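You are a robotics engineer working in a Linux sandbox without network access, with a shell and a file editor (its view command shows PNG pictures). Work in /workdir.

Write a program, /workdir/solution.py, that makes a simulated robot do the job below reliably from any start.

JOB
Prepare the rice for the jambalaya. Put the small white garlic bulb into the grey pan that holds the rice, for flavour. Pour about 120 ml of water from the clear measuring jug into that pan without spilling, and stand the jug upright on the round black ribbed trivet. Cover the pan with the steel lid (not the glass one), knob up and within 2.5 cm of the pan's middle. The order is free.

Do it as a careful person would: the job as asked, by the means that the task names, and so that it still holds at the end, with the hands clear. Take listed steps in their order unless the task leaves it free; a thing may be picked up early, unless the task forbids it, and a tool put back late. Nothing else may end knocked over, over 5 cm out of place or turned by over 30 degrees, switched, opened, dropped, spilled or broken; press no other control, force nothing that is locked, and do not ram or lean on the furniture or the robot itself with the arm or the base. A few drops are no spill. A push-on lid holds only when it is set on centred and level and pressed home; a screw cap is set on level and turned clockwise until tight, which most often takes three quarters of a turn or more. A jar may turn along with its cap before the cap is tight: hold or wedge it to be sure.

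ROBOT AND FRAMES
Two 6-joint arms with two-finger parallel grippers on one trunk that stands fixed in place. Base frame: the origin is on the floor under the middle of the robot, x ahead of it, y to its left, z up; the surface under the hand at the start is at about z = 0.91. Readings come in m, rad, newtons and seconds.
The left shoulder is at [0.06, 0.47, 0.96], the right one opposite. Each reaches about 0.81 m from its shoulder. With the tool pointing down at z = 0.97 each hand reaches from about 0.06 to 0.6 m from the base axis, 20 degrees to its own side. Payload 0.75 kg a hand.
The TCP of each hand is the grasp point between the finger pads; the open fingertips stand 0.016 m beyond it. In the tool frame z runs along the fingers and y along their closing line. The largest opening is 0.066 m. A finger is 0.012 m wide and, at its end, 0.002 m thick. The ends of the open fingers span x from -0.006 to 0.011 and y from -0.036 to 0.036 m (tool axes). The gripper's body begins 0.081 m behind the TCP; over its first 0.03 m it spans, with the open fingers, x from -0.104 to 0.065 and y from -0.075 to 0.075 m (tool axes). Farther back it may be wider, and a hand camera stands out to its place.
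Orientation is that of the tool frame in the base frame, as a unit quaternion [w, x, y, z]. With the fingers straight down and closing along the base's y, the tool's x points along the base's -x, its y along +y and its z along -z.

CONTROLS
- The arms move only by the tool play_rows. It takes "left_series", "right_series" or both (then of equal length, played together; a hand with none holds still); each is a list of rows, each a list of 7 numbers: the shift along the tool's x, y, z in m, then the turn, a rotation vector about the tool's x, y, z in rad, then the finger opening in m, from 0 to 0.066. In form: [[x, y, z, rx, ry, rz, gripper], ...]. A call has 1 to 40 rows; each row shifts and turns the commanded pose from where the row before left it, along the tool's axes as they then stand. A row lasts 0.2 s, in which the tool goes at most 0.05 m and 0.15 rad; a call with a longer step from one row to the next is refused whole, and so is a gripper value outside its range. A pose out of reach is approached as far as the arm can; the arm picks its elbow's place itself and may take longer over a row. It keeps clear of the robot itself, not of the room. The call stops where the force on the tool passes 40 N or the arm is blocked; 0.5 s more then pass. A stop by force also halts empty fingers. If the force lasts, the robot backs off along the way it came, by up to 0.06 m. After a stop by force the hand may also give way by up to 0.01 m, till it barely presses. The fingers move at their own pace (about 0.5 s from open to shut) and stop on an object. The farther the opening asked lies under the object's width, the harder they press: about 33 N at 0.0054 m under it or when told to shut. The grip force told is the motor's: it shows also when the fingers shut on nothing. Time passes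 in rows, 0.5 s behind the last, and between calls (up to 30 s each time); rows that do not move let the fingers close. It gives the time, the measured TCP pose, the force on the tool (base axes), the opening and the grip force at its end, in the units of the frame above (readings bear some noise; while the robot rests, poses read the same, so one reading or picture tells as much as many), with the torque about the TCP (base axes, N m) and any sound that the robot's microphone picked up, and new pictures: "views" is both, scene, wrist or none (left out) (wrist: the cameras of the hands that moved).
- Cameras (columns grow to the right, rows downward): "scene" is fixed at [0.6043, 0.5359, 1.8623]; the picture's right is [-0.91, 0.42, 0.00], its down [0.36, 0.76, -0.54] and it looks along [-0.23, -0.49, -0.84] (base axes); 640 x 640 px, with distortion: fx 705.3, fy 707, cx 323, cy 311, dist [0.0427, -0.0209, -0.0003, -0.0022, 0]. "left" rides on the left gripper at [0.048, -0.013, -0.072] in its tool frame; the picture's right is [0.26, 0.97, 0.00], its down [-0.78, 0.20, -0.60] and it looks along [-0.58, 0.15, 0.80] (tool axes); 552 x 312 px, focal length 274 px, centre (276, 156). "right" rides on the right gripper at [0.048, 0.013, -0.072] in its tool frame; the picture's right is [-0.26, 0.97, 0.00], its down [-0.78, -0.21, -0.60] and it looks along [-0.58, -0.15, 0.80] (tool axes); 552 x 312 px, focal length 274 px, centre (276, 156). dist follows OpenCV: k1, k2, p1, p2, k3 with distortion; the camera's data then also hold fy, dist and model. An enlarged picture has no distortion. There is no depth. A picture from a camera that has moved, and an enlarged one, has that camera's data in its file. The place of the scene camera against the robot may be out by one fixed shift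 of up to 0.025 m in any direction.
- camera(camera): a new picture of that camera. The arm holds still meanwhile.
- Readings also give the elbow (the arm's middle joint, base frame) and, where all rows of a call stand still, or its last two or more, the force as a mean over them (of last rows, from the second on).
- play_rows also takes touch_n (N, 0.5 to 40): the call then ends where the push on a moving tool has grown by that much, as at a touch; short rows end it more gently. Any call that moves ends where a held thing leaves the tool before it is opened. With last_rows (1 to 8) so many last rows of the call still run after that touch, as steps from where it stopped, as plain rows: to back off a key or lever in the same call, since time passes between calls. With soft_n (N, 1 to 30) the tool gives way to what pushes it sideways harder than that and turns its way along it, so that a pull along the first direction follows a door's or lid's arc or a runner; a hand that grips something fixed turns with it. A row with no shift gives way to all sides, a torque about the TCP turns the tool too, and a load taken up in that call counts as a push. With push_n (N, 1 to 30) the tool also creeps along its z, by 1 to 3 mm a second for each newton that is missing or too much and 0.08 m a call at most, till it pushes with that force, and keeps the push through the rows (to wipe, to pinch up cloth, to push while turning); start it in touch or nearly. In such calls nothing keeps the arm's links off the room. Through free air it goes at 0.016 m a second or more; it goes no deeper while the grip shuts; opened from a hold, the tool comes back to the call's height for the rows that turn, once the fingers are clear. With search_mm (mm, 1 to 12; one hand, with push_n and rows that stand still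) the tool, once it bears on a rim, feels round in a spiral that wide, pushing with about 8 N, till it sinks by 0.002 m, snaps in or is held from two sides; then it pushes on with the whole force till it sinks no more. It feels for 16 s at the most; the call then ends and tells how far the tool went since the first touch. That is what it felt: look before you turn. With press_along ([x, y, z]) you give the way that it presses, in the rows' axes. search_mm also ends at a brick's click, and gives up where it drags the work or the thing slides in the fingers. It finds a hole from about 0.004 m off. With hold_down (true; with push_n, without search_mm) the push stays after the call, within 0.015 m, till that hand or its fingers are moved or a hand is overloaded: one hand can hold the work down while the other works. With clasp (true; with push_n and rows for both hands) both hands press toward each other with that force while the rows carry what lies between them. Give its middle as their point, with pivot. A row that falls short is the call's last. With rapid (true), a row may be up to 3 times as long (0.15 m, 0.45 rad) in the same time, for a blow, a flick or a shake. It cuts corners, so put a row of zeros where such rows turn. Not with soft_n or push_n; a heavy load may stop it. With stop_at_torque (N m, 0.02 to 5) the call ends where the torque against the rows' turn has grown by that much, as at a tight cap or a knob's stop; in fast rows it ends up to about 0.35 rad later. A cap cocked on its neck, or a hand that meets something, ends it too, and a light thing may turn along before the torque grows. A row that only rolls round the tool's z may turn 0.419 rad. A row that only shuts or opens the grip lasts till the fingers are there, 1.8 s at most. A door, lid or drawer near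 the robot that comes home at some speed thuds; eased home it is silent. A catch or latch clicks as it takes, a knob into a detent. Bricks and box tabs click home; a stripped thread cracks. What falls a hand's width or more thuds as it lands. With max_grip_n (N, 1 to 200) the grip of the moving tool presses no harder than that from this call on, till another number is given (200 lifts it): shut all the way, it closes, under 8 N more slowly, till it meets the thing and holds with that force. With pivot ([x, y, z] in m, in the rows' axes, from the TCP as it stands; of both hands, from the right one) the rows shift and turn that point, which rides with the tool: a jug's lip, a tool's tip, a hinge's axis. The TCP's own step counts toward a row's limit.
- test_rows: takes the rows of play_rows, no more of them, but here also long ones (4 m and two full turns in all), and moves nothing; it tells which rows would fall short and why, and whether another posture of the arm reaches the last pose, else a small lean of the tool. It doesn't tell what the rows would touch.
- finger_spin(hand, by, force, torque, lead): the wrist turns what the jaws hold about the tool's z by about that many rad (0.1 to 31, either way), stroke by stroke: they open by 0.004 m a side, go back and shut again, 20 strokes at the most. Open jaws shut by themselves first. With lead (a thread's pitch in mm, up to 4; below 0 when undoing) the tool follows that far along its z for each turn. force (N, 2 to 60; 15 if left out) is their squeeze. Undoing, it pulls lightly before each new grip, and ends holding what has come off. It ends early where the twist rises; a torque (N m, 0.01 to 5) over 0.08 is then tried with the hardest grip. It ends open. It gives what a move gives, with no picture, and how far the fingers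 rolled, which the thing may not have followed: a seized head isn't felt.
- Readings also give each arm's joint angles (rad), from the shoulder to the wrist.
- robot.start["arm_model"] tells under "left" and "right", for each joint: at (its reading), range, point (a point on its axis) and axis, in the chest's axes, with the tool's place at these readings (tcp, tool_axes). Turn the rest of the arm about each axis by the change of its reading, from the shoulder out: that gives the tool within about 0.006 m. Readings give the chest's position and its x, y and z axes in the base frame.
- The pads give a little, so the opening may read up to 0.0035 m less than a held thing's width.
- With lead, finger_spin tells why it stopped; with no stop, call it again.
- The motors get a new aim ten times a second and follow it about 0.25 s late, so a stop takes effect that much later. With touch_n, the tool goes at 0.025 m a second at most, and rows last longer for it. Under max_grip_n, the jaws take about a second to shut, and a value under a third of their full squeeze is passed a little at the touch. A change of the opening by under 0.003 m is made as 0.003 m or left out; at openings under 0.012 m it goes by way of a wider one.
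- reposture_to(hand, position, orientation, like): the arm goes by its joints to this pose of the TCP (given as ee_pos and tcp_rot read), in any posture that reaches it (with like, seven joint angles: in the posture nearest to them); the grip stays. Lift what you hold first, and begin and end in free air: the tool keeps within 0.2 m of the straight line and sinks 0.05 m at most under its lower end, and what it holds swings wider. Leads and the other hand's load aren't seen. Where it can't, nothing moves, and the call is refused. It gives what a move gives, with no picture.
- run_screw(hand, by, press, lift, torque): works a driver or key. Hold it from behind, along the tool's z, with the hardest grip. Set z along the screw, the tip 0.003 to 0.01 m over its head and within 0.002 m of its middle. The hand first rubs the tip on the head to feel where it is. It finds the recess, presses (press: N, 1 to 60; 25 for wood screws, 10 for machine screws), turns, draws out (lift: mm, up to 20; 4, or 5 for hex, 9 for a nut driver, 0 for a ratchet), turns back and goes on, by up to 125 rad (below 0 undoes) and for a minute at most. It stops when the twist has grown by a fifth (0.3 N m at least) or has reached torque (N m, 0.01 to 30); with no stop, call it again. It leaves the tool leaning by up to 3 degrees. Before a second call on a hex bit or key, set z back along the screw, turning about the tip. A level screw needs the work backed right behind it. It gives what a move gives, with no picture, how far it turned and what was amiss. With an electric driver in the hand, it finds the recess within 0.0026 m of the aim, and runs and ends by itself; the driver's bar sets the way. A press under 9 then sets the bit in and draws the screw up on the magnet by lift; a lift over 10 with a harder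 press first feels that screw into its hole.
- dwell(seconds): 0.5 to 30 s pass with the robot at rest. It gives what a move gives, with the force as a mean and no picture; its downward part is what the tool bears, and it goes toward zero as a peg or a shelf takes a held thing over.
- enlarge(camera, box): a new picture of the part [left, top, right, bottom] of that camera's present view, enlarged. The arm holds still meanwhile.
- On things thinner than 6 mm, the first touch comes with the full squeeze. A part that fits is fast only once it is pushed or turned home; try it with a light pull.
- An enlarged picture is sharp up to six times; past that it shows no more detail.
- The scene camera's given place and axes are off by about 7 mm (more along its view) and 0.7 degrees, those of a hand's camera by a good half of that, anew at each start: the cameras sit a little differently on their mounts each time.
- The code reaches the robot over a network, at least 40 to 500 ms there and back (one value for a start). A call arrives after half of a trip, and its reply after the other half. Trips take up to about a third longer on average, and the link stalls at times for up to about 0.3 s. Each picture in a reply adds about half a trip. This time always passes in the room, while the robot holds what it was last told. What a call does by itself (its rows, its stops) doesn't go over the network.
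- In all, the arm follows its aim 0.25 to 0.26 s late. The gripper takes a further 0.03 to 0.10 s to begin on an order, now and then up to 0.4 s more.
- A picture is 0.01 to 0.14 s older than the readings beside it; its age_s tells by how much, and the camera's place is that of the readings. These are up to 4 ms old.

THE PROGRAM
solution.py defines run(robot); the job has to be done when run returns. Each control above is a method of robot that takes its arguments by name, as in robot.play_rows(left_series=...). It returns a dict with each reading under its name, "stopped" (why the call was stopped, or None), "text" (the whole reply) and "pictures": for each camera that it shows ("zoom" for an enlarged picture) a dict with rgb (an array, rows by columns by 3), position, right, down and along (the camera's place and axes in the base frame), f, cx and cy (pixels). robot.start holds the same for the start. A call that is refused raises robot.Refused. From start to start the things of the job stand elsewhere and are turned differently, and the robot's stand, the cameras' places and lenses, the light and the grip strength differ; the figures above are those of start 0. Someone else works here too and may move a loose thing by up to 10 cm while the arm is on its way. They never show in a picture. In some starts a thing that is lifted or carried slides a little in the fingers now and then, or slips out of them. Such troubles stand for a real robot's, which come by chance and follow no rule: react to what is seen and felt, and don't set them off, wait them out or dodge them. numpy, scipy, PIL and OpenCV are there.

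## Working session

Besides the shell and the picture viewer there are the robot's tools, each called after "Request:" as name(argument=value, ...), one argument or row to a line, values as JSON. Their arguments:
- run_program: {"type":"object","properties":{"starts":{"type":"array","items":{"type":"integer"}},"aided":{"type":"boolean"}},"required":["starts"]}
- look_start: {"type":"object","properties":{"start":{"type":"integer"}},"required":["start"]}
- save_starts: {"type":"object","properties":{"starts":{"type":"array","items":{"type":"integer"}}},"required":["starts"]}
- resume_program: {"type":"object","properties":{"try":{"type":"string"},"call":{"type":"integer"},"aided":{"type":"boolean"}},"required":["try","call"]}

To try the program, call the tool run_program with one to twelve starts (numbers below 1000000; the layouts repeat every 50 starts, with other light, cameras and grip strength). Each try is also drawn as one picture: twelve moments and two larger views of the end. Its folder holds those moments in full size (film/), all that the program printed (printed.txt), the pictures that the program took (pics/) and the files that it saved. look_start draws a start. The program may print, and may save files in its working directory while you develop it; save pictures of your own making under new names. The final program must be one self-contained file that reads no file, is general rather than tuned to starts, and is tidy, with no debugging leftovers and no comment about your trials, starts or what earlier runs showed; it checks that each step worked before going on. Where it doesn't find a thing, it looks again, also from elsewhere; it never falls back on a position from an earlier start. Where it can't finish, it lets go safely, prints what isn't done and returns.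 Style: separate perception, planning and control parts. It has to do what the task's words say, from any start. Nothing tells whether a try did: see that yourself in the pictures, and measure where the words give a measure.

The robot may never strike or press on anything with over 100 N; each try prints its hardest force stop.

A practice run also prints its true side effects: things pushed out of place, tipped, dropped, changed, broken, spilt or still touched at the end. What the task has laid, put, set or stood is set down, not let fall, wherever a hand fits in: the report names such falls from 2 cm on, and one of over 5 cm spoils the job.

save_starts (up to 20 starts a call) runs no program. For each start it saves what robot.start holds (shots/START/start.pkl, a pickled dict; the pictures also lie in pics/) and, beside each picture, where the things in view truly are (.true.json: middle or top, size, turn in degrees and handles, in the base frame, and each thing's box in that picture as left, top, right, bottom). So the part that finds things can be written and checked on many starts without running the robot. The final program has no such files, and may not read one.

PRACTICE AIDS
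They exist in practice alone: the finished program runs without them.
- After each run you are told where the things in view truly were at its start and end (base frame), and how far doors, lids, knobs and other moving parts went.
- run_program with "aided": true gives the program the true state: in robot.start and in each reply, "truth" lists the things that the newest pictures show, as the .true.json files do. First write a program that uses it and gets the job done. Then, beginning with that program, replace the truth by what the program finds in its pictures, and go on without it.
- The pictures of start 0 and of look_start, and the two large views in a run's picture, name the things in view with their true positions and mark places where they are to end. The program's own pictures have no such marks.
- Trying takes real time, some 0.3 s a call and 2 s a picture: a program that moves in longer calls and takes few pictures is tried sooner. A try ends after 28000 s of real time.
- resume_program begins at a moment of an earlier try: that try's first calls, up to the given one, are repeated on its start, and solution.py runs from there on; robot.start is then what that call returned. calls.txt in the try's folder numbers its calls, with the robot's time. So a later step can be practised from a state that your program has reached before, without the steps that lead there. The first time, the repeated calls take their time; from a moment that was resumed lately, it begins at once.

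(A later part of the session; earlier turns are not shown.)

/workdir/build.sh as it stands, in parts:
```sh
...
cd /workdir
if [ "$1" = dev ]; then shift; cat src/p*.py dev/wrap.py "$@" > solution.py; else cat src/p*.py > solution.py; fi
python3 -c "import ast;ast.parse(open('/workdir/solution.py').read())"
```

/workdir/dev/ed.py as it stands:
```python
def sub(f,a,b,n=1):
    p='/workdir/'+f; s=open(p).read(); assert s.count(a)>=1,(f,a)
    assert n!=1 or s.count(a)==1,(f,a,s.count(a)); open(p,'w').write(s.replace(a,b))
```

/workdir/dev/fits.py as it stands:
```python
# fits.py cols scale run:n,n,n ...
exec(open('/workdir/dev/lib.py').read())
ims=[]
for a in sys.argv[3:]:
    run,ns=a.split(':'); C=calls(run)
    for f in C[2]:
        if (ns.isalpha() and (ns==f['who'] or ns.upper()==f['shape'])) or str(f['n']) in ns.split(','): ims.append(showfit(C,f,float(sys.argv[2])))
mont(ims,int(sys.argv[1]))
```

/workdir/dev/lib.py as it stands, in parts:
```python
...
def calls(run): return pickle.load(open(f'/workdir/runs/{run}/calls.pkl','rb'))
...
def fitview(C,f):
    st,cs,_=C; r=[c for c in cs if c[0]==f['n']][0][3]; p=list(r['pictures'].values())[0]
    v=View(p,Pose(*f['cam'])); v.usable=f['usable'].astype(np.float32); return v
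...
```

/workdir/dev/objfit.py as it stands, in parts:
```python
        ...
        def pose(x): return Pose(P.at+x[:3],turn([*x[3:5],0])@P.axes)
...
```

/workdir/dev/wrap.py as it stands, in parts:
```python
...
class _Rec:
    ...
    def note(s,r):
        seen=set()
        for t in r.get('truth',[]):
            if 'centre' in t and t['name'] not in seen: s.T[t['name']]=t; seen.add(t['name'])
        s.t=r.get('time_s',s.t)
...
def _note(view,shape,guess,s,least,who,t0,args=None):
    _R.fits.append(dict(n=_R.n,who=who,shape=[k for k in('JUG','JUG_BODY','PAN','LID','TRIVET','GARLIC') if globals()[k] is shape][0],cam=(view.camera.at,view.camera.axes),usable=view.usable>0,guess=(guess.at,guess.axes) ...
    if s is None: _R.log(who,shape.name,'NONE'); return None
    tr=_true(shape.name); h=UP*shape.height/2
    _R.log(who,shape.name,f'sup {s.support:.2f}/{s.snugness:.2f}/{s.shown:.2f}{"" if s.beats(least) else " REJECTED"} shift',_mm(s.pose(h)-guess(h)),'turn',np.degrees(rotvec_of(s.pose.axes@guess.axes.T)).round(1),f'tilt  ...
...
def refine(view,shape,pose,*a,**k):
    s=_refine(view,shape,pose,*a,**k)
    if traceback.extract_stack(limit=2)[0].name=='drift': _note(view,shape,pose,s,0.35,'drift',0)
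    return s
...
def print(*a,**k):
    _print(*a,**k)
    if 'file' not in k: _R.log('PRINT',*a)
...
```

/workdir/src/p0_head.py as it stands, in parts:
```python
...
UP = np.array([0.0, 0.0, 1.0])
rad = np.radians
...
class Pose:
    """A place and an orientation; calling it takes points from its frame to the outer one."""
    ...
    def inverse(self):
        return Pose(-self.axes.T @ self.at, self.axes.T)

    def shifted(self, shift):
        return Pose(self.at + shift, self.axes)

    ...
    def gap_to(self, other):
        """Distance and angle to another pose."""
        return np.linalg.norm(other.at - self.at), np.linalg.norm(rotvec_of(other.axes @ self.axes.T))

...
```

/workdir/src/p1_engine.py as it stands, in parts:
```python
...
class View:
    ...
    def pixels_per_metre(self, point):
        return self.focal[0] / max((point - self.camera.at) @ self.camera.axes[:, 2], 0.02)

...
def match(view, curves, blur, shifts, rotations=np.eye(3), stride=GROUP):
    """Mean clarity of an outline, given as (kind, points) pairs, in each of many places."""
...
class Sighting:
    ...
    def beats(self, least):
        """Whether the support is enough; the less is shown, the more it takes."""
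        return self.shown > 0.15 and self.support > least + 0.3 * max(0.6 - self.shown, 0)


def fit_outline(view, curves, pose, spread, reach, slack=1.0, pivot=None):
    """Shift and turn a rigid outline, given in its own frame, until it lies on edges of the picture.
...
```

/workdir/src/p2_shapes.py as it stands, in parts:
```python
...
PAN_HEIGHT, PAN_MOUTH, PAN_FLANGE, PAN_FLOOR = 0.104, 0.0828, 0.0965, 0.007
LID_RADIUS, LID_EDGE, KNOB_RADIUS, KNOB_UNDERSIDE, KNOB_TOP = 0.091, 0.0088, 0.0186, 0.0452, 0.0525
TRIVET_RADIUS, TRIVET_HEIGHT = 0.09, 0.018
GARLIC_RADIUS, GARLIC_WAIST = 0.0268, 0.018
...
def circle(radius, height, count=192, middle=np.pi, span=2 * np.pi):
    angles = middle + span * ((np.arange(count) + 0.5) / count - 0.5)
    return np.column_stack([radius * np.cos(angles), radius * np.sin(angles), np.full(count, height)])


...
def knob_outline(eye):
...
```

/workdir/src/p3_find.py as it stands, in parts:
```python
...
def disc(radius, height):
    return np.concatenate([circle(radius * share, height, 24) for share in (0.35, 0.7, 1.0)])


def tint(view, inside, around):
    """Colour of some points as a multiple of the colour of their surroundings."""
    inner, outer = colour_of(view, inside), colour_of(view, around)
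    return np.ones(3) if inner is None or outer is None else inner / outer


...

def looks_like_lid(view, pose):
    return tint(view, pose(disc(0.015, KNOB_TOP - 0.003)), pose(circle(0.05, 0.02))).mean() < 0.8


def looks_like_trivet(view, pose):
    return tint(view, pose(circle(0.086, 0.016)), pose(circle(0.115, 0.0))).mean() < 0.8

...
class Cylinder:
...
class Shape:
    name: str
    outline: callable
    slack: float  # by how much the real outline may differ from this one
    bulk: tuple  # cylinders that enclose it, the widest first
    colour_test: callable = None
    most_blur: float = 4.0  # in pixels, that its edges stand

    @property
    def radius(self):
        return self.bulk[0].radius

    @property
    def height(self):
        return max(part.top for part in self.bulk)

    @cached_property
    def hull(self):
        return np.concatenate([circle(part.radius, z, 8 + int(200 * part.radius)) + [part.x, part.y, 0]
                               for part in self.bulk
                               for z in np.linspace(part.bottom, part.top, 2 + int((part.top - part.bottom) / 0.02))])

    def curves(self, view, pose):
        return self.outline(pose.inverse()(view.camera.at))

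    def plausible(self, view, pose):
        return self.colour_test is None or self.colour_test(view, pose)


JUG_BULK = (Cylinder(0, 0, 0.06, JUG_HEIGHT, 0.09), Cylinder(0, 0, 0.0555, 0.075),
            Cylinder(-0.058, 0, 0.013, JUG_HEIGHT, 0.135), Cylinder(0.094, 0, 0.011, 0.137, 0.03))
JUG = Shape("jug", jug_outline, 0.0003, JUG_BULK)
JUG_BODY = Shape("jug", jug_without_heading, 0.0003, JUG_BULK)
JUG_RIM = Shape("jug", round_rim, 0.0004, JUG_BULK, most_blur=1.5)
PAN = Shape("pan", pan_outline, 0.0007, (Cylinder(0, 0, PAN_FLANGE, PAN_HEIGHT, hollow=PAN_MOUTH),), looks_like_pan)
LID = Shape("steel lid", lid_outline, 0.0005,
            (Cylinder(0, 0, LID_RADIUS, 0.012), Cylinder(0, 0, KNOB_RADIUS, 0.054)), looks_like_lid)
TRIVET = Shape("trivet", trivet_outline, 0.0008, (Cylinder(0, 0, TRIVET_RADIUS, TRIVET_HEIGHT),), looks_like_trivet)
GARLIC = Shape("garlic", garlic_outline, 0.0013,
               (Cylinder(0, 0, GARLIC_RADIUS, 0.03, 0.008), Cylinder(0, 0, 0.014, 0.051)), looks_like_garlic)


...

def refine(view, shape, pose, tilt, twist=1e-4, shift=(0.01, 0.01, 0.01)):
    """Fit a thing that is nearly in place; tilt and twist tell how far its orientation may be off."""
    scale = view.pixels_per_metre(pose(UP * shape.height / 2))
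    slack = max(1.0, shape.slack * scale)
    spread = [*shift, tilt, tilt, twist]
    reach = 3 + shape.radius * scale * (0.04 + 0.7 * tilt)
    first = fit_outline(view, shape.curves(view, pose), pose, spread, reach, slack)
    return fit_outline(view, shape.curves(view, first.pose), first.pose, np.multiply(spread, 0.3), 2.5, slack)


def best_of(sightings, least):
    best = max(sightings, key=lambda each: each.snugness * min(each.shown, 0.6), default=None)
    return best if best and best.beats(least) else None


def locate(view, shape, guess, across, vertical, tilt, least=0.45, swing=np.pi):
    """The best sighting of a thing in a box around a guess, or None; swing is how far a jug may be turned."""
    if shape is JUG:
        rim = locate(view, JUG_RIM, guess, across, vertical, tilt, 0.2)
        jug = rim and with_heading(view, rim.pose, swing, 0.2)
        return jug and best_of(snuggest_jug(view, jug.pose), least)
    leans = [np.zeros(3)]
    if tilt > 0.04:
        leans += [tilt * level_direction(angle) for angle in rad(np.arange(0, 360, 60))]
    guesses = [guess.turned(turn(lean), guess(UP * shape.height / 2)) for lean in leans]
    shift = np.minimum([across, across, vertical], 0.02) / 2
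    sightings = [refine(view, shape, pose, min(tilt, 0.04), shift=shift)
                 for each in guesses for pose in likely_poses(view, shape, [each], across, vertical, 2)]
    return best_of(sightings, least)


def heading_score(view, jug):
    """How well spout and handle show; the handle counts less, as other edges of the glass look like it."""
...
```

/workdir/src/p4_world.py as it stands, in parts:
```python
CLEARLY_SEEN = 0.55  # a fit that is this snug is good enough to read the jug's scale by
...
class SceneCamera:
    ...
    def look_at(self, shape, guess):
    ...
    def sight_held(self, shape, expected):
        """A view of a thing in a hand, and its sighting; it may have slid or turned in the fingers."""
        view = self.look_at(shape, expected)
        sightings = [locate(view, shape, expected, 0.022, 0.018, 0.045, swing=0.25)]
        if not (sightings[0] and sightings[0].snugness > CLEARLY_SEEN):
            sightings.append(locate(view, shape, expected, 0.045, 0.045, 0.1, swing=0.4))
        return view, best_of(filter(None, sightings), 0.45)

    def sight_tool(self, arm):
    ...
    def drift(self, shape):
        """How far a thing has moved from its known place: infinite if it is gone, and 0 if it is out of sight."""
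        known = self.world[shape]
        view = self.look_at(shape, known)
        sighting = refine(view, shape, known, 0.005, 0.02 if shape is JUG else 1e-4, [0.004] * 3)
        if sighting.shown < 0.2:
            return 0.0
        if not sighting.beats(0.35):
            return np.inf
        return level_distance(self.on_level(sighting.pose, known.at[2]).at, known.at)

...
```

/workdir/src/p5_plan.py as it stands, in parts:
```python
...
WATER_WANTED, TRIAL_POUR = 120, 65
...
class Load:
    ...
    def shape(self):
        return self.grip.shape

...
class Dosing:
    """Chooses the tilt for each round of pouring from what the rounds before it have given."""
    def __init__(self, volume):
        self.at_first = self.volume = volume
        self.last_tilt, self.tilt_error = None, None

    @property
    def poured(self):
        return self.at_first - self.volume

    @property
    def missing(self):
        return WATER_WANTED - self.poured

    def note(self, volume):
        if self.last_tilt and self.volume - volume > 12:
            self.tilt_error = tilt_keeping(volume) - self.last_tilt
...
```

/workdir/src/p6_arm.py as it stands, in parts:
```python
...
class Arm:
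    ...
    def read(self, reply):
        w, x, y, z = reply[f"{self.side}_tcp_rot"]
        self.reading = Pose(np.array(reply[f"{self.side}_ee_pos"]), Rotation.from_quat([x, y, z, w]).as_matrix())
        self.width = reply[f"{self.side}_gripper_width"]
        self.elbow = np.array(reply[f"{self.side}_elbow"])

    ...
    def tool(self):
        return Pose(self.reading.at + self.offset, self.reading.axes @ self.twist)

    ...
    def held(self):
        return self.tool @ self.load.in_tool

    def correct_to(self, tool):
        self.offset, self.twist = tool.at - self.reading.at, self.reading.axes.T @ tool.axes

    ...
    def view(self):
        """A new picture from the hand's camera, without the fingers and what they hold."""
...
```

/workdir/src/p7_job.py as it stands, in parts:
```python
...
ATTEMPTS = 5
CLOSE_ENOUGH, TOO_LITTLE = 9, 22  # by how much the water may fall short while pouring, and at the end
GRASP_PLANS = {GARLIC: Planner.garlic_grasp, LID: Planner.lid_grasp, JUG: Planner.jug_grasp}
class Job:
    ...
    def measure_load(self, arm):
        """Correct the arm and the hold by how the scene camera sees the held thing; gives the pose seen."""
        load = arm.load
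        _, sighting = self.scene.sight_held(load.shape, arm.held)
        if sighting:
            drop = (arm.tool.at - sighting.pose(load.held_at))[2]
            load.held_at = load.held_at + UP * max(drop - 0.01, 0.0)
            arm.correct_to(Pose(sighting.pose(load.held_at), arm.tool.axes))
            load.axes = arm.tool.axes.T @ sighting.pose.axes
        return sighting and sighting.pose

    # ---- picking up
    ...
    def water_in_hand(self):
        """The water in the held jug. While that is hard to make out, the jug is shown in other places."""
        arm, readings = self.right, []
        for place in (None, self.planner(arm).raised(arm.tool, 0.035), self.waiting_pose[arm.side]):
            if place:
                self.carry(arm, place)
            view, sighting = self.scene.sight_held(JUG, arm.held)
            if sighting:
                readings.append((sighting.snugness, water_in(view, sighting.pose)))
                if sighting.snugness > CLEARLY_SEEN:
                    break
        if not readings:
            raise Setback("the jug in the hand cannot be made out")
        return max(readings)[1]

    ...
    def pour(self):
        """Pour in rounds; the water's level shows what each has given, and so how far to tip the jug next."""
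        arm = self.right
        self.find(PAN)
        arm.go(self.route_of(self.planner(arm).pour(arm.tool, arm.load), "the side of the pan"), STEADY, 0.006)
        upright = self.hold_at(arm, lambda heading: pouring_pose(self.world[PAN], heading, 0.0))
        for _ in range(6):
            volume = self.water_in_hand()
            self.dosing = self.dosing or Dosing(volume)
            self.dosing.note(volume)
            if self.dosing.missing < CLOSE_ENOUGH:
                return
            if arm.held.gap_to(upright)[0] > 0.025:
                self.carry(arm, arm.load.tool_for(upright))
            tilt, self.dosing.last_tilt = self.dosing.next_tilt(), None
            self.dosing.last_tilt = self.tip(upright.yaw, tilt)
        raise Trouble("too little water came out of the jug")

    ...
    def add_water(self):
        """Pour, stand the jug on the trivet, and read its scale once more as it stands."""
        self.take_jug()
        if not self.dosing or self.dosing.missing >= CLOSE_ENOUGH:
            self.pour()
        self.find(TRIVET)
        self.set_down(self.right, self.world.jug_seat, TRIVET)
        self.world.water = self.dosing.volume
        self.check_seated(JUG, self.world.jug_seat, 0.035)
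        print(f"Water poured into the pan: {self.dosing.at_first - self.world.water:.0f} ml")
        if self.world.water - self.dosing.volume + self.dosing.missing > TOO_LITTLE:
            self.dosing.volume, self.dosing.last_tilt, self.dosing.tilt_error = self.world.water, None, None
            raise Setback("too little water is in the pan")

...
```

```bash
cd /workdir; python3 dev/fits.py 3 0.8 019_start1:6,145 019_start0:202 && echo ok
```

```text
ok
```

View /workdir/pics/a.png

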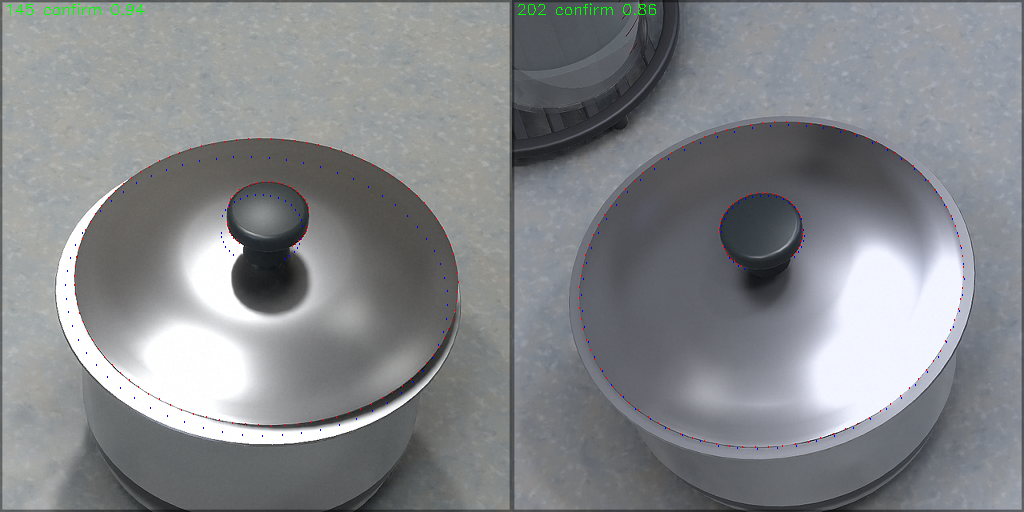

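```bash
cd /workdir; for r in runs/018* runs/019*; do echo $r; grep -E "sight_held jug|\] tip|water [0-9]|PRINT Water|side of the pan" $r/log.txt | sed -n '/side of the pan/,$p' | cut -c1-150 | sed 's/sight_held jug//; s/ sup//' ; done | head -150
```

```text
runs/018_start0
runs/018_start10
[97 220s] plan the side of the pan 0.45 [ 0.5083 -0.304   1.1005] heading -10 lean 71
[99 227s]  0.87/0.81/1.00 shift [-1, 4, -1] turn [-0.4  0.7 -0.2] tilt 2.0 true [7, -24, 0] t2 y1
[101 230s]  0.88/0.81/1.00 shift [0, 0, 0] turn [-0.   0.  -0.2] tilt 1.1 true [8, -24, -2] t1 y1
[101 230s] water 362.5 keeps at 57.68
[109 274s] tip aimed 59.65 reached 59.51
[110 274s]  0.85/0.77/1.00 shift [-2, 1, -1] turn [ 0.7  4.7 -0.1] tilt 4.8 true [2, -24, 3] t5 y0
[110 274s] water 327.7 keeps at 59.25
[120 328s] tip aimed 63.59 reached 63.68
[121 328s]  0.87/0.79/1.00 shift [-3, 1, 2] turn [ 2.   5.2 -1.3] tilt 5.3 true [2, -21, 2] t5 y1
[121 328s] water 256.5 keeps at 62.63
[131 383s] tip aimed 64.39 reached 64.29
[132 383s]  0.82/0.75/1.00 shift [-12, 2, 7] turn [ 2.2  9.5 -0.5] tilt 8.8 true [-3, -22, 7] t9 y0
[132 383s] water 244.8 keeps at 63.22
[135 390s]  0.69/0.53/1.00 shift [-9, 5, 8] turn [ 5.   8.  -4.8] tilt 9.3 true [1, -16, 9] t10 y-4
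[135 390s]  0.77/0.66/1.00 shift [-8, 6, 8] turn [ 5.8  7.3 -0.4] tilt 9.2 true [2, -15, 9] t10 y1
[137 402s]  0.84/0.71/1.00 shift [0, 1, -2] turn [0.4 0.1 0.9] tilt 0.8 true [10, -22, -2] t1 y1
[149 425s] water 248.6 keeps at 63.02
[149 425s] PRINT Water poured into the pan: 114 ml
runs/018_start11
[100 256s] plan the side of the pan 0.92 [ 0.6471 -0.3058  1.0996] heading 20 lean 58
[102 262s]  0.88/0.81/0.91 shift [3, 3, 12] turn [ 1.6 -3.8  1.8] tilt 3.4 true [18, 0, 1] t3 y1
[104 272s]  0.91/0.82/0.77 shift [1, 1, -2] turn [-0.3  0.   0. ] tilt 1.6 true [14, -3, -1] t2 y0
[104 272s] water 334.8 keeps at 58.92
[113 323s] tip aimed 60.97 reached 61.22
[114 323s]  0.91/0.82/0.76 shift [-1, 0, 0] turn [0.3 1.  1.2] tilt 1.1 true [14, -3, -1] t1 y1
[114 323s] water 315.9 keeps at 59.79
[124 383s] tip aimed 66.19 reached 66.24
[125 383s]  0.91/0.83/0.76 shift [-1, 0, 1] turn [0.8 1.4 0.8] tilt 1.5 true [12, -2, -1] t2 y-1
[125 383s] water 237.8 keeps at 63.57
[135 447s] tip aimed 67.44 reached 66.97
[136 447s]  0.89/0.83/0.76 shift [-1, 0, 0] turn [0.4 1.4 0.2] tilt 1.0 true [13, -2, -2] t1 y-0
[136 447s] water 218.5 keeps at 64.57
[139 459s]  0.80/0.68/0.99 shift [-2, -2, 6] turn [ 1.5 -0.4  2. ] tilt 0.5 true [16, -2, -3] t0 y0
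[155 493s] water 223.2 keeps at 64.32
[155 493s] PRINT Water poured into the pan: 112 ml
runs/018_start21
[97 221s] plan the side of the pan 0.43 [ 0.3632 -0.2897  1.1017] heading -8 lean 71
[99 227s]  0.87/0.77/0.92 shift [-2, 0, -1] turn [-0.8  0.5  0.7] tilt 1.8 true [8, -3, -1] t2 y0
[101 230s]  0.85/0.78/0.91 shift [-1, 0, 0] turn [-0.1  0.1  0.1] tilt 0.6 true [9, -2, -2] t1 y0
[101 230s] water 320.6 keeps at 59.57
[107 254s] tip aimed 61.67 reached 61.62
[108 254s]  0.86/0.80/0.91 shift [-1, 0, 1] turn [0.2 0.1 0.4] tilt 0.3 true [9, -2, -4] t0 y-0
[108 254s] water 294.5 keeps at 60.79
[114 278s] tip aimed 66.35 reached 66.09
[115 278s]  0.85/0.79/0.91 shift [-1, 0, 1] turn [0.6 0.  0.4] tilt 0.7 true [10, -2, -3] t1 y-0
[115 278s] water 211.6 keeps at 64.93
[121 302s] tip aimed 66.68 reached 66.65
[122 302s]  0.85/0.79/0.91 shift [-1, 0, 2] turn [0.6 0.  0.6] tilt 0.4 true [9, -1, -3] t0 y-0
[122 302s] water 197.7 keeps at 65.68
[125 308s]  0.82/0.69/1.00 shift [2, -1, 1] turn [ 0.7 -0.4  0.4] tilt 0.8 true [11, -3, -2] t1 y-1
[137 330s] water 198.5 keeps at 65.64
[137 330s] PRINT Water poured into the pan: 122 ml
runs/018_start26
runs/018_start27
[74 195s] plan the side of the pan 1.69 [0.3634 0.1504 1.1034] heading 56 lean 72
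[80 233s]  0.81/0.69/1.00 shift [1, 0, -4] turn [-1.3  1.1  0.8] tilt 2.5 true [-6, -42, 0] t3 y0
[85 247s]  0.82/0.71/1.00 shift [0, 0, 1] turn [ 0.1 -0.1 -0.1] tilt 1.0 true [-4, -42, -2] t1 y-0
[85 247s] water 326.9 keeps at 59.28
[93 261s] tip raised Setback('the right arm did not get through: stopped in row 3 (right hand): the force on the tool passed its limit at 40 N (the re
[94 261s] plan the side of the pan 1.71 [0.3634 0.1504 1.1034] heading 55 lean 74
[99 267s] plan the side of the pan 1.72 [0.3634 0.1504 1.1034] heading 55 lean 74
runs/018_start30
[119 286s] plan the side of the pan 4.93 [0.2397 0.1399 1.1003] heading 82 lean 70
[122 300s]  0.78/0.66/0.90 shift [10, 9, 10] turn [3.3 0.4 0.1] tilt 2.8 true [4, 1, 3] t2 y-1
[125 304s]  0.79/0.65/0.82 shift [0, 1, 0] turn [-0.1  0.1 -0.1] tilt 0.5 true [4, -4, 1] t1 y-1
[126 304s]  0.77/0.64/0.83 shift [0, 0, 3] turn [0.1 0.2 3.1] tilt 0.6 true [4, -5, 1] t1 y2
[126 304s] water 352.2 keeps at 58.14
[138 372s] tip aimed 60.13 reached 60.51
[139 372s]  0.81/0.66/0.83 shift [0, -1, 0] turn [-0.3  0.4  2.5] tilt 1.5 true [3, -5, 1] t2 y2
[139 372s] water 317.4 keeps at 59.72
[150 439s] tip aimed 64.64 reached 63.68
[151 439s]  0.79/0.68/0.82 shift [0, 0, 0] turn [-0.4 -0.   0.1] tilt 1.2 true [3, -4, 2] t2 y-1
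[151 439s] water 254.9 keeps at 62.71
[162 507s] tip aimed 64.83 reached 64.30
[163 507s]  0.82/0.69/0.83 shift [0, -1, 0] turn [-0.7  0.4  2.5] tilt 2.2 true [3, -6, 2] t2 y2
[163 507s] water 236.3 keeps at 63.65
[168 526s]  0.78/0.65/0.97 shift [-11, -8, -10] turn [-0.5  3.4  1.9] tilt 4.4 true [1, -10, 4] t5 y1
[172 533s]  0.81/0.71/1.00 shift [0, -1, -1] turn [-0.2  0.  -1.7] tilt 0.2 true [6, -10, -1] t0 y-1
[183 554s] water 234.0 keeps at 63.77
[183 554s] PRINT Water poured into the pan: 118 ml
runs/018_start8
runs/019_start0
[107 285s] plan the side of the pan 0.37 [ 0.4768 -0.2997  1.1015] heading -6 lean 71
[109 294s]  0.82/0.73/1.00 shift [-5, 9, -8] turn [-4.9  2.8 -1. ] tilt 7.1 true [-18, -2, 7] t7 y1
[112 300s]  0.84/0.72/1.00 shift [-2, 2, -2] turn [-0.1  0.5  0.1] tilt 1.2 true [-15, 3, -2] t1 y0
[114 305s]  0.84/0.71/1.00 shift [0, 0, 0] turn [-0.1  0.2 -0.2] tilt 0.7 true [-14, 5, -3] t0 y-1
[114 305s] water 401.0 keeps at 56.00
[120 334s] tip aimed 57.87 reached 57.63
[121 334s]  0.83/0.68/1.00 shift [0, 1, 1] turn [-0.   0.2 -0.2] tilt 1.3 true [-14, 3, -2] t1 y0
[121 334s] water 395.2 keeps at 56.26
[129 369s] tip aimed 60.13 reached 60.33
[130 369s]  0.85/0.72/1.00 shift [-1, 0, 1] turn [ 0.6  2.8 -0. ] tilt 2.8 true [-17, 4, 0] t3 y0
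[130 369s] water 374.4 keeps at 57.16
[138 408s] tip aimed 64.60 reached 64.87
[139 408s]  0.85/0.66/1.00 shift [-13, 2, 10] turn [2.9 9.4 0.4] tilt 9.1 true [-25, 7, 9] t9 y0
[139 408s] water 323.0 keeps at 59.46
[147 448s] tip aimed 66.84 reached 66.67
[148 448s]  0.27/0.21/1.00 REJECTED shift [-17, -4, 7] turn [-1.   4.7  4.2] tilt 4.8 true [-13, -4, 1] t12 y5
[148 448s]  0.80/0.64/1.00 shift [-23, 5, 18] turn [ 2.6 11.9 -0.2] tilt 11.8 true [-28, 9, 13] t12 y0
[148 448s] water 273.1 keeps at 61.81
[151 458s]  0.36/0.26/0.96 REJECTED shift [-16, 3, 15] turn [-0.3  0.5 -6.2] tilt 1.3 true [-13, -5, 5] t12 y-7
[151 458s]  0.38/0.28/0.98 REJECTED shift [-14, 7, 17] turn [ 1.5  5.3 -7.8] tilt 6.1 true [-17, 2, 7] t12 y-8
[165 493s] water 277.9 keeps at 61.58
[165 493s] PRINT Water poured into the pan: 123 ml
runs/019_start1
[81 224s] plan the side of the pan 0.75 [ 0.2122 -0.0449  1.1017] heading 101 lean 77
[84 234s]  0.90/0.82/0.50 shift [2, -1, 3] turn [-0.2 -0.4 -1.2] tilt 1.1 true [33, -4, -2] t1 y-1
[86 239s]  0.91/0.84/0.48 shift [0, 0, -1] turn [-0.2 -0.2  0. ] tilt 0.6 true [33, -2, -2] t0 y-2
[86 239s] water 329.3 keeps at 59.17
[92 266s] tip aimed 61.24 reached 61.00
[93 266s]  0.93/0.82/0.44 shift [2, 1, -1] turn [ 0.4 -0.6 -0.9] tilt 0.8 true [33, 0, -2] t1 y-2
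[93 266s] water 286.6 keeps at 61.17
[99 292s] tip aimed 64.89 reached 65.14
[100 292s]  0.90/0.84/0.42 shift [1, 0, 0] turn [ 0.3 -0.7 -0.3] tilt 0.4 true [33, -1, -3] t1 y-1
[100 292s] water 213.9 keeps at 64.81
[103 303s]  0.65/0.61/0.46 shift [2, -2, 0] turn [-0.3 -0.3 -0.2] tilt 0.4 true [34, -9, -2] t0 y-2
[116 330s] water 213.9 keeps at 64.81
[116 330s] PRINT Water poured into the pan: 115 ml
runs/019_start18
[79 206s] plan the side of the pan 2.23 [0.2084 0.056  1.102 ] heading 90 lean 78
[81 216s]  0.81/0.70/1.00 shift [-6, 16, 0] turn [-1.3  1.1  3. ] tilt 2.1 true [-21, -17, 1] t2 y0
[84 223s]  0.80/0.67/1.00 shift [1, -1, 1] turn [ 0.1 -0.1 -0.2] tilt 0.1 true [-19, -15, 0] t1 y0
[85 223s]  0.81/0.67/1.00 shift [0, 0, 0] turn [ 0.1 -0.   0. ] tilt 0.1 true [-20, -15, 0] t1 y0
[85 223s] water 338.8 keeps at 58.74
[95 276s] tip aimed 60.78 reached 60.61
[96 276s]  0.83/0.68/1.00 shift [0, -5, -1] turn [ 1.3 -0.5 -0.5] tilt 1.9 true [-22, -13, 3] t3 y1
[96 276s] water 302.4 keeps at 60.42
[106 331s] tip aimed 64.75 reached 64.87
[107 331s]  0.80/0.67/1.00 shift [1, -10, 0] turn [-1.7 -1.7 -0.7] tilt 1.8 true [-19, -18, 0] t1 y0
[107 331s] water 243.2 keeps at 63.29
[117 390s] tip aimed 66.13 reached 65.96
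[118 390s]  0.80/0.67/1.00 shift [1, -12, 2] turn [-3.9 -1.6 -0.6] tilt 3.8 true [-20, -20, 2] t3 y-0
[118 390s] water 213.1 keeps at 64.85
[122 402s]  0.77/0.66/0.90 shift [-1, -11, 6] turn [-3.7  0.4 -0.5] tilt 3.5 true [-17, -24, 7] t3 y1
[128 411s]  0.78/0.64/0.92 shift [1, -3, -1] turn [-0.2  0.2 -0.1] tilt 0.2 true [-16, -20, 3] t1 y-0
[133 418s]  0.74/0.63/0.92 shift [0, 0, 0] turn [0.  0.  0.1] tilt 0.2 true [-16, -21, 3] t1 y0
[137 427s]  0.78/0.61/1.00 shift [2, -3, 0] turn [-0.1 -0.1  1.9] tilt 0.7 true [-17, -20, 2] t1 y2
runs/019_start26
[80 186s] plan the side of the pan 0.26 [ 0.282  -0.3548  1.1011] heading -26 lean 71
[82 193s]  0.86/0.76/1.00 shift [-2, 1, 0] turn [0.  0.5 0.3] tilt 1.8 true [-23, -2, 0] t2 y0
[84 197s]  0.85/0.75/1.00 shift [-1, 0, 0] turn [-0.1  0.1  0.4] tilt 0.4 true [-22, 0, -4] t0 y1
[84 197s] water 286.6 keeps at 61.17
[90 221s] tip aimed 63.41 reached 62.95
[91 221s]  0.84/0.73/1.00 shift [-2, 1, 0] turn [ 0.4 -0.1  0.8] tilt 0.2 true [-21, -1, -4] t0 y1
[91 221s] water 266.0 keeps at 62.16
[97 246s] tip aimed 68.22 reached 68.09
[98 246s]  0.86/0.74/1.00 shift [-1, 0, 1] turn [ 0.8 -0.3  0.4] tilt 0.8 true [-21, 1, -2] t1 y1
[98 246s] water 186.1 keeps at 66.32
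```

```bash
cd /workdir; python3 - <<'E'
exec(open('dev/ed.py').read())
sub('src/p3_find.py','''def looks_like_lid(view, pose):
    return tint(view, pose(disc(0.015, KNOB_TOP - 0.003)), pose(circle(0.05, 0.02))).mean() < 0.8
''','''def looks_like_lid(view, pose):
    """It has a dark knob in its middle; under a glare, only the knob's edge is dark."""
    edge = [(kind, pose(points)) for kind, points in knob_outline(pose.inverse()(view.camera.at))]
    return (tint(view, pose(disc(0.015, KNOB_TOP - 0.003)), pose(circle(0.05, 0.02))).mean() < 0.8
            or match(view, edge, 1.5, np.zeros((1, 3)), stride=1)[0] > 0.65)
''')
E
cat > dev/lidtest.py <<'E'
exec(open('/workdir/dev/lib.py').read())
import os
out={'LID':[],'TRIVET':[],'PAN':[]}
for run in sorted(os.listdir('runs')):
    if not run.startswith(('017','018','019')): continue
    C=calls(run)
    for f in C[2]:
        if f['who']!='confirm' or f['shape'] not in out or not f['pose']: continue
        v=fitview(C,f); pose=Pose(*f['pose'])
        if f['shape']!='LID':
            s=locate(v,LID,pose.shifted(UP*(0.095 if f['shape']=='PAN' else 0)),0.028,0.012,0.02,-1); pose=s.pose; sup=s.support
        else: sup=f['merit']
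        edge=[(k,pose(p)) for k,p in knob_outline(pose.inverse()(v.camera.at))]
        out[f['shape']].append((sup,tint(v, pose(disc(0.015, KNOB_TOP - 0.003)), pose(circle(0.05, 0.02))).mean(),match(v,edge,1.5,np.zeros((1,3)),stride=1)[0]))
for k,r in out.items():
    r=np.array(r); print(k,len(r)); 
    for j,nm in enumerate(['sup','tint','edge']): print('  ',nm,np.sort(r[:,j])[:6].round(2),np.sort(r[:,j])[-6:].round(2))
E
python3 dev/lidtest.py
```

```text
LID 49
   sup [0.52 0.57 0.81 0.83 0.83 0.84] [0.93 0.93 0.93 0.94 0.94 0.94]
   tint [0.4  0.41 0.41 0.41 0.43 0.44] [0.79 0.79 0.79 0.95 0.95 0.95]
   edge [0.16 0.23 0.54 0.72 0.75 0.76] [0.89 0.91 0.92 0.92 0.94 0.96]
TRIVET 36
   sup [0.47 0.55 0.57 0.61 0.61 0.61] [0.71 0.71 0.71 0.71 0.72 0.72]
   tint [0.92 0.94 0.95 0.96 0.96 0.96] [1.08 1.12 1.15 1.17 1.32 1.38]
   edge [0.   0.   0.01 0.01 0.02 0.02] [0.13 0.14 0.14 0.14 0.15 0.17]
PAN 90
   sup [0.24 0.24 0.24 0.25 0.25 0.25] [0.41 0.41 0.41 0.41 0.41 0.41]
   tint [0.74 0.75 0.76 0.77 0.79 0.79] [1.06 1.07 2.25 2.34 2.51 2.51]
   edge [0. 0. 0. 0. 0. 0.] [0.09 0.11 0.11 0.16 0.16 0.17]
```

```bash
cd /workdir; grep -E "confirm steel lid sup 0\.[1-7]" runs/01[789]*/log.txt | cut -c1-200
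python3 - <<'E'
exec(open('dev/ed.py').read())
sub('src/p3_find.py','stride=1)[0] > 0.65)','stride=1)[0] > 0.5)')
sub('src/p3_find.py','''    bulk: tuple  # cylinders that enclose it, the widest first
    colour_test''','''    bulk: tuple  # cylinders that enclose it, the widest first
    least_support: float  # that it has in a close look, even when something hovers over it
    colour_test''')
sub('src/p3_find.py','''JUG = Shape("jug", jug_outline, 0.0003, JUG_BULK)
JUG_BODY = Shape("jug", jug_without_heading, 0.0003, JUG_BULK)
JUG_RIM = Shape("jug", round_rim, 0.0004, JUG_BULK, most_blur=1.5)
PAN = Shape("pan", pan_outline, 0.0007, (Cylinder(0, 0, PAN_FLANGE, PAN_HEIGHT, hollow=PAN_MOUTH),), looks_like_pan)
LID = Shape("steel lid", lid_outline, 0.0005,
            (Cylinder(0, 0, LID_RADIUS, 0.012), Cylinder(0, 0, KNOB_RADIUS, 0.054)), looks_like_lid)
TRIVET = Shape("trivet", trivet_outline, 0.0008, (Cylinder(0, 0, TRIVET_RADIUS, TRIVET_HEIGHT),), looks_like_trivet)
GARLIC = Shape("garlic", garlic_outline, 0.0013,
               (Cylinder(0, 0, GARLIC_RADIUS, 0.03, 0.008), Cylinder(0, 0, 0.014, 0.051)), looks_like_garlic)
''','''JUG = Shape("jug", jug_outline, 0.0003, JUG_BULK, 0.5)
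JUG_BODY = Shape("jug", jug_without_heading, 0.0003, JUG_BULK, 0.5)
JUG_RIM = Shape("jug", round_rim, 0.0004, JUG_BULK, 0.5, most_blur=1.5)
PAN = Shape("pan", pan_outline, 0.0007,
            (Cylinder(0, 0, PAN_FLANGE, PAN_HEIGHT, hollow=PAN_MOUTH),), 0.42, looks_like_pan)
LID = Shape("steel lid", lid_outline, 0.0005,
            (Cylinder(0, 0, LID_RADIUS, 0.012), Cylinder(0, 0, KNOB_RADIUS, 0.054)), 0.35, looks_like_lid)
TRIVET = Shape("trivet", trivet_outline, 0.0008,
               (Cylinder(0, 0, TRIVET_RADIUS, TRIVET_HEIGHT),), 0.28, looks_like_trivet)
GARLIC = Shape("garlic", garlic_outline, 0.0013,
               (Cylinder(0, 0, GARLIC_RADIUS, 0.03, 0.008), Cylinder(0, 0, 0.014, 0.051)), 0.45, looks_like_garlic)
''')
sub('src/p4_world.py','''        sighting = refine(view, shape, known, 0.005, 0.02 if shape is JUG else 1e-4, [0.004] * 3)
        if sighting.shown < 0.2:
            return 0.0
        if not sighting.beats(0.35):
            return np.inf
''','''        sighting = refine(view, shape, known, 0.015, 0.02 if shape is JUG else 1e-4, [0.008] * 3)
        if sighting.shown < 0.2:
            return 0.0
        if not sighting.beats(shape.least_support) or (shape is GARLIC and not shape.plausible(view, sighting.pose)):
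            return np.inf
''')
sub('src/p4_world.py','''        view = self.look_at(shape, expected)
        sightings = [locate(view, shape, expected, 0.022, 0.018, 0.045, swing=0.25)]
        if not (sightings[0] and sightings[0].snugness > CLEARLY_SEEN):
            sightings.append(locate(view, shape, expected, 0.045, 0.045, 0.1, swing=0.4))
        return view, best_of(filter(None, sightings), 0.45)
''','''        view, sightings = self.look_at(shape, expected), []
        for across, vertical, tilt, least, swing in [(0.022, 0.018, 0.045, 0.45, 0.25), (0.045, 0.045, 0.1, 0.45, 0.4),
                                                     (0.05, 0.045, 0.21, 0.55, 0.4)]:
            sightings.append(locate(view, shape, expected, across, vertical, tilt, least, swing))
            if sightings[-1] and sightings[-1].snugness > CLEARLY_SEEN:
                break
        return view, best_of(filter(None, sightings), 0.45)
''')
sub('src/p6_arm.py','''    @property
    def joints(self):''','''    def correct_by_load(self, seen):
        """Correct the arm and the hold by the pose in which the held thing is seen."""
        drop = (self.tool.at - seen(self.load.held_at))[2]
        self.load.held_at = self.load.held_at + UP * max(drop - 0.01, 0.0)
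        self.correct_to(Pose(seen(self.load.held_at), self.tool.axes))
        self.load.axes = self.tool.axes.T @ seen.axes

    @property
    def joints(self):''')
sub('src/p7_job.py','''        """Correct the arm and the hold by how the scene camera sees the held thing; gives the pose seen."""
        load = arm.load
        _, sighting = self.scene.sight_held(load.shape, arm.held)
        if sighting:
            drop = (arm.tool.at - sighting.pose(load.held_at))[2]
            load.held_at = load.held_at + UP * max(drop - 0.01, 0.0)
            arm.correct_to(Pose(sighting.pose(load.held_at), arm.tool.axes))
            load.axes = arm.tool.axes.T @ sighting.pose.axes
        return sighting and sighting.pose
''','''        """Correct the arm and the hold by how the scene camera sees the held thing; gives the pose seen."""
        _, sighting = self.scene.sight_held(arm.load.shape, arm.held)
        if sighting:
            arm.correct_by_load(sighting.pose)
        return sighting and sighting.pose
''')
sub('src/p7_job.py','''        """The water in the held jug. While that is hard to make out, the jug is shown in other places."""''',
'''        """The water in the held jug. While that is hard to make out, the jug is shown in other places.

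        The hold is corrected only if the jug has turned in the fingers, so that the rounds of pouring compare well.
        """''')
sub('src/p7_job.py','''                if sighting.snugness > CLEARLY_SEEN:
                    break
''','''                if sighting.snugness > CLEARLY_SEEN:
                    if (arm.held.inverse() @ sighting.pose).tilt > rad(2.2):
                        arm.correct_by_load(sighting.pose)
                    break
''')
sub('src/p7_job.py','CLOSE_ENOUGH, TOO_LITTLE = 9, 22','CLOSE_ENOUGH, TOO_LITTLE = 7, 20')
sub('src/p7_job.py','''        for _ in range(6):
            volume = self.water_in_hand()
            self.dosing = self.dosing or Dosing(volume)
            self.dosing.note(volume)
            if self.dosing.missing < CLOSE_ENOUGH:
                return
''','''        for rounds_done in range(8):
            volume = self.water_in_hand()
            self.dosing = self.dosing or Dosing(volume)
            self.dosing.note(volume)
            if self.dosing.missing < CLOSE_ENOUGH + rounds_done / 2:
                return
''')
sub('dev/wrap.py',"_note(view,shape,pose,s,0.35,'drift',0)","_note(view,shape,pose,s,shape.least_support,'drift',0)")
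E
sed -i 's/^CLOSE_ENOUGH, TOO_LITTLE = 7, 20/CLOSE_ENOUGH, TOO_LITTLE = 6, 20/' src/p7_job.py; grep -n "CLOSE_ENOUGH" src/*.py
```

```text
runs/018_start21/log.txt:[168 386s] confirm steel lid sup 0.57/0.46/1.00 shift [2, -9, 9] turn [ 1.6 -0.1 -0. ] tilt 1.6 true [14, -11, 6] t0
runs/019_start48/log.txt:[170 473s] confirm steel lid sup 0.52/0.44/1.00 shift [8, -9, 9] turn [1.  0.7 0. ] tilt 1.2 true [3, -27, 6] t0
src/p7_job.py:8:CLOSE_ENOUGH, TOO_LITTLE = 6, 20  # by how much the water may fall short while pouring, and at the end
src/p7_job.py:287:            if self.dosing.missing < CLOSE_ENOUGH + rounds_done / 2:
src/p7_job.py:348:        if not self.dosing or self.dosing.missing >= CLOSE_ENOUGH:
```

```bash
cd /workdir; python3 dev/fits.py 3 1.0 018_start21:168 019_start48:170 && echo ok
```

```text
ok
```

View /workdir/pics/a.png

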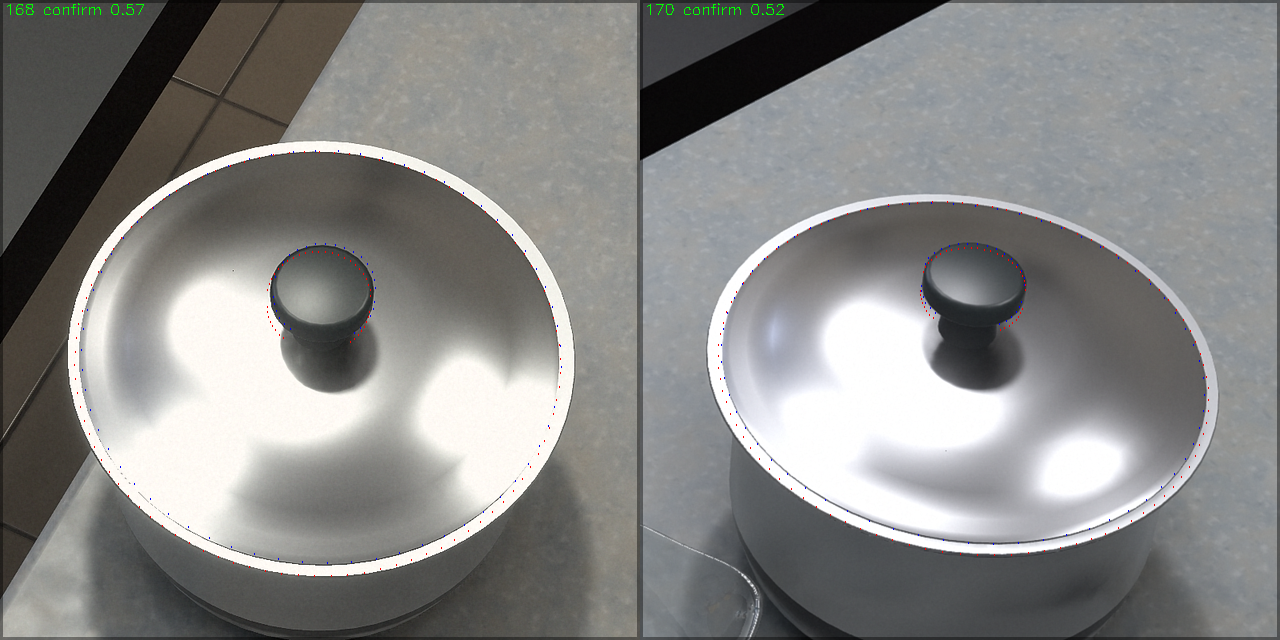

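```bash
cd /workdir; python3 - <<'E'
exec(open('dev/ed.py').read())
sub('src/p3_find.py','''    return best_of(sightings, least)


def heading_score''','''    return best_of(sightings + [polish(view, shape, guess, [*shift, 0.02, 0.02, 1e-4], 4)], least)


def heading_score''')
sub('src/p3_find.py','''    scale = view.pixels_per_metre(pose(UP * shape.height / 2))
    slack = max(1.0, shape.slack * scale)
    spread = [*shift, tilt, tilt, twist]
    reach = 3 + shape.radius * scale * (0.04 + 0.7 * tilt)
    first = fit_outline(view, shape.curves(view, pose), pose, spread, reach, slack)
    return fit_outline(view, shape.curves(view, first.pose), first.pose, np.multiply(spread, 0.3), 2.5, slack)
''','''    spread = [*shift, tilt, tilt, twist]
    reach = 3 + shape.radius * view.pixels_per_metre(pose(UP * shape.height / 2)) * (0.04 + 0.7 * tilt)
    return polish(view, shape, polish(view, shape, pose, spread, reach).pose, np.multiply(spread, 0.3), 2.5)
''')
sub('src/p3_find.py','''def refine(view, shape, pose, tilt''','''def polish(view, shape, pose, spread, reach):
    slack = max(1.0, shape.slack * view.pixels_per_metre(pose(UP * shape.height / 2)))
    return fit_outline(view, shape.curves(view, pose), pose, spread, reach, slack)


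def refine(view, shape, pose, tilt''')
sub('src/p5_plan.py','''        self.last_tilt, self.tilt_error = None, None

    @property
    def poured(self):
        return self.at_first - self.volume

    @property
    def missing(self):
        return WATER_WANTED - self.poured

    def note(self, volume):
''','''        self.last_tilt, self.tilt_error, self.rounds = None, None, 0

    @property
    def missing(self):
        return WATER_WANTED - (self.at_first - self.volume)

    @property
    def enough(self):
        """A few millilitres may be missing, and a few more after many rounds."""
        return self.missing < 6 + self.rounds / 2

    def note(self, volume):
        self.rounds += bool(self.last_tilt)
''')
sub('src/p7_job.py','''CLOSE_ENOUGH, TOO_LITTLE = 6, 20  # by how much the water may fall short while pouring, and at the end''','''MOST_MISSING = 20  # of the water, when the jug's scale is read at the end''')
sub('src/p7_job.py','for rounds_done in range(8):','for _ in range(8):')
sub('src/p7_job.py','if self.dosing.missing < CLOSE_ENOUGH + rounds_done / 2:','if self.dosing.enough:')
sub('src/p7_job.py','if not self.dosing or self.dosing.missing >= CLOSE_ENOUGH:','if not (self.dosing and self.dosing.enough):')
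sub('src/p7_job.py','> TOO_LITTLE:','> MOST_MISSING:')
E
cat > dev/refit.py <<'E'
# refit.py who shapes runs... : redo recorded locate calls, print those that change
exec(open('/workdir/dev/lib.py').read())
import os
for run in sorted(os.listdir('runs')):
    if not run.startswith(tuple(sys.argv[3:])): continue
    C=calls(run)
    for f in C[2]:
        if f['who'] not in sys.argv[1].split(',') or f['shape'] not in sys.argv[2].split(',') or not f.get('args'): continue
        v=fitview(C,f); S=globals()[f['shape']]; a=f['args']; s=locate(v,S,Pose(*f['guess']),a[0],a[1],a[2],-1,a[4])
        old=Pose(*f['pose']); d,an=old.gap_to(s.pose)
        if d>0.003 or an>rad(1) or abs(s.merit-f['merit'])>0.05: print(run,f['n'],f['who'],f['shape'],round(f['merit'],2),'->',round(s.merit,2),round(s.snugness,2),f'{d*1000:.0f}mm {np.degrees(an):.1f}',S.plausible(v,s.pose))
E
time python3 dev/refit.py confirm,home_in,sight_held LID,PAN,GARLIC,TRIVET 018 019
```

```text
018_start10 157 home_in LID 0.49 -> 0.78 0.68 10mm 2.8 True
018_start10 159 home_in LID 0.4 -> 0.49 0.36 8mm 1.5 True
018_start11 22 home_in GARLIC 0.84 -> 0.84 0.66 5mm 0.0 True
018_start21 168 confirm LID 0.57 -> 0.88 0.86 9mm 1.6 True
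018_start26 28 home_in GARLIC 0.84 -> 0.84 0.67 7mm 0.0 True
018_start8 26 confirm GARLIC 0.83 -> 0.79 0.6 22mm 0.0 FalseTraceback (most recent call last):
  File "/workdir/dev/refit.py", line 10, in <module>
    old=Pose(*f['pose']); d,an=old.gap_to(s.pose)
TypeError: __main__.Pose() argument after * must be an iterable, not NoneType

real	0m19.920s
user	0m19.795s
sys	0m0.515s
```

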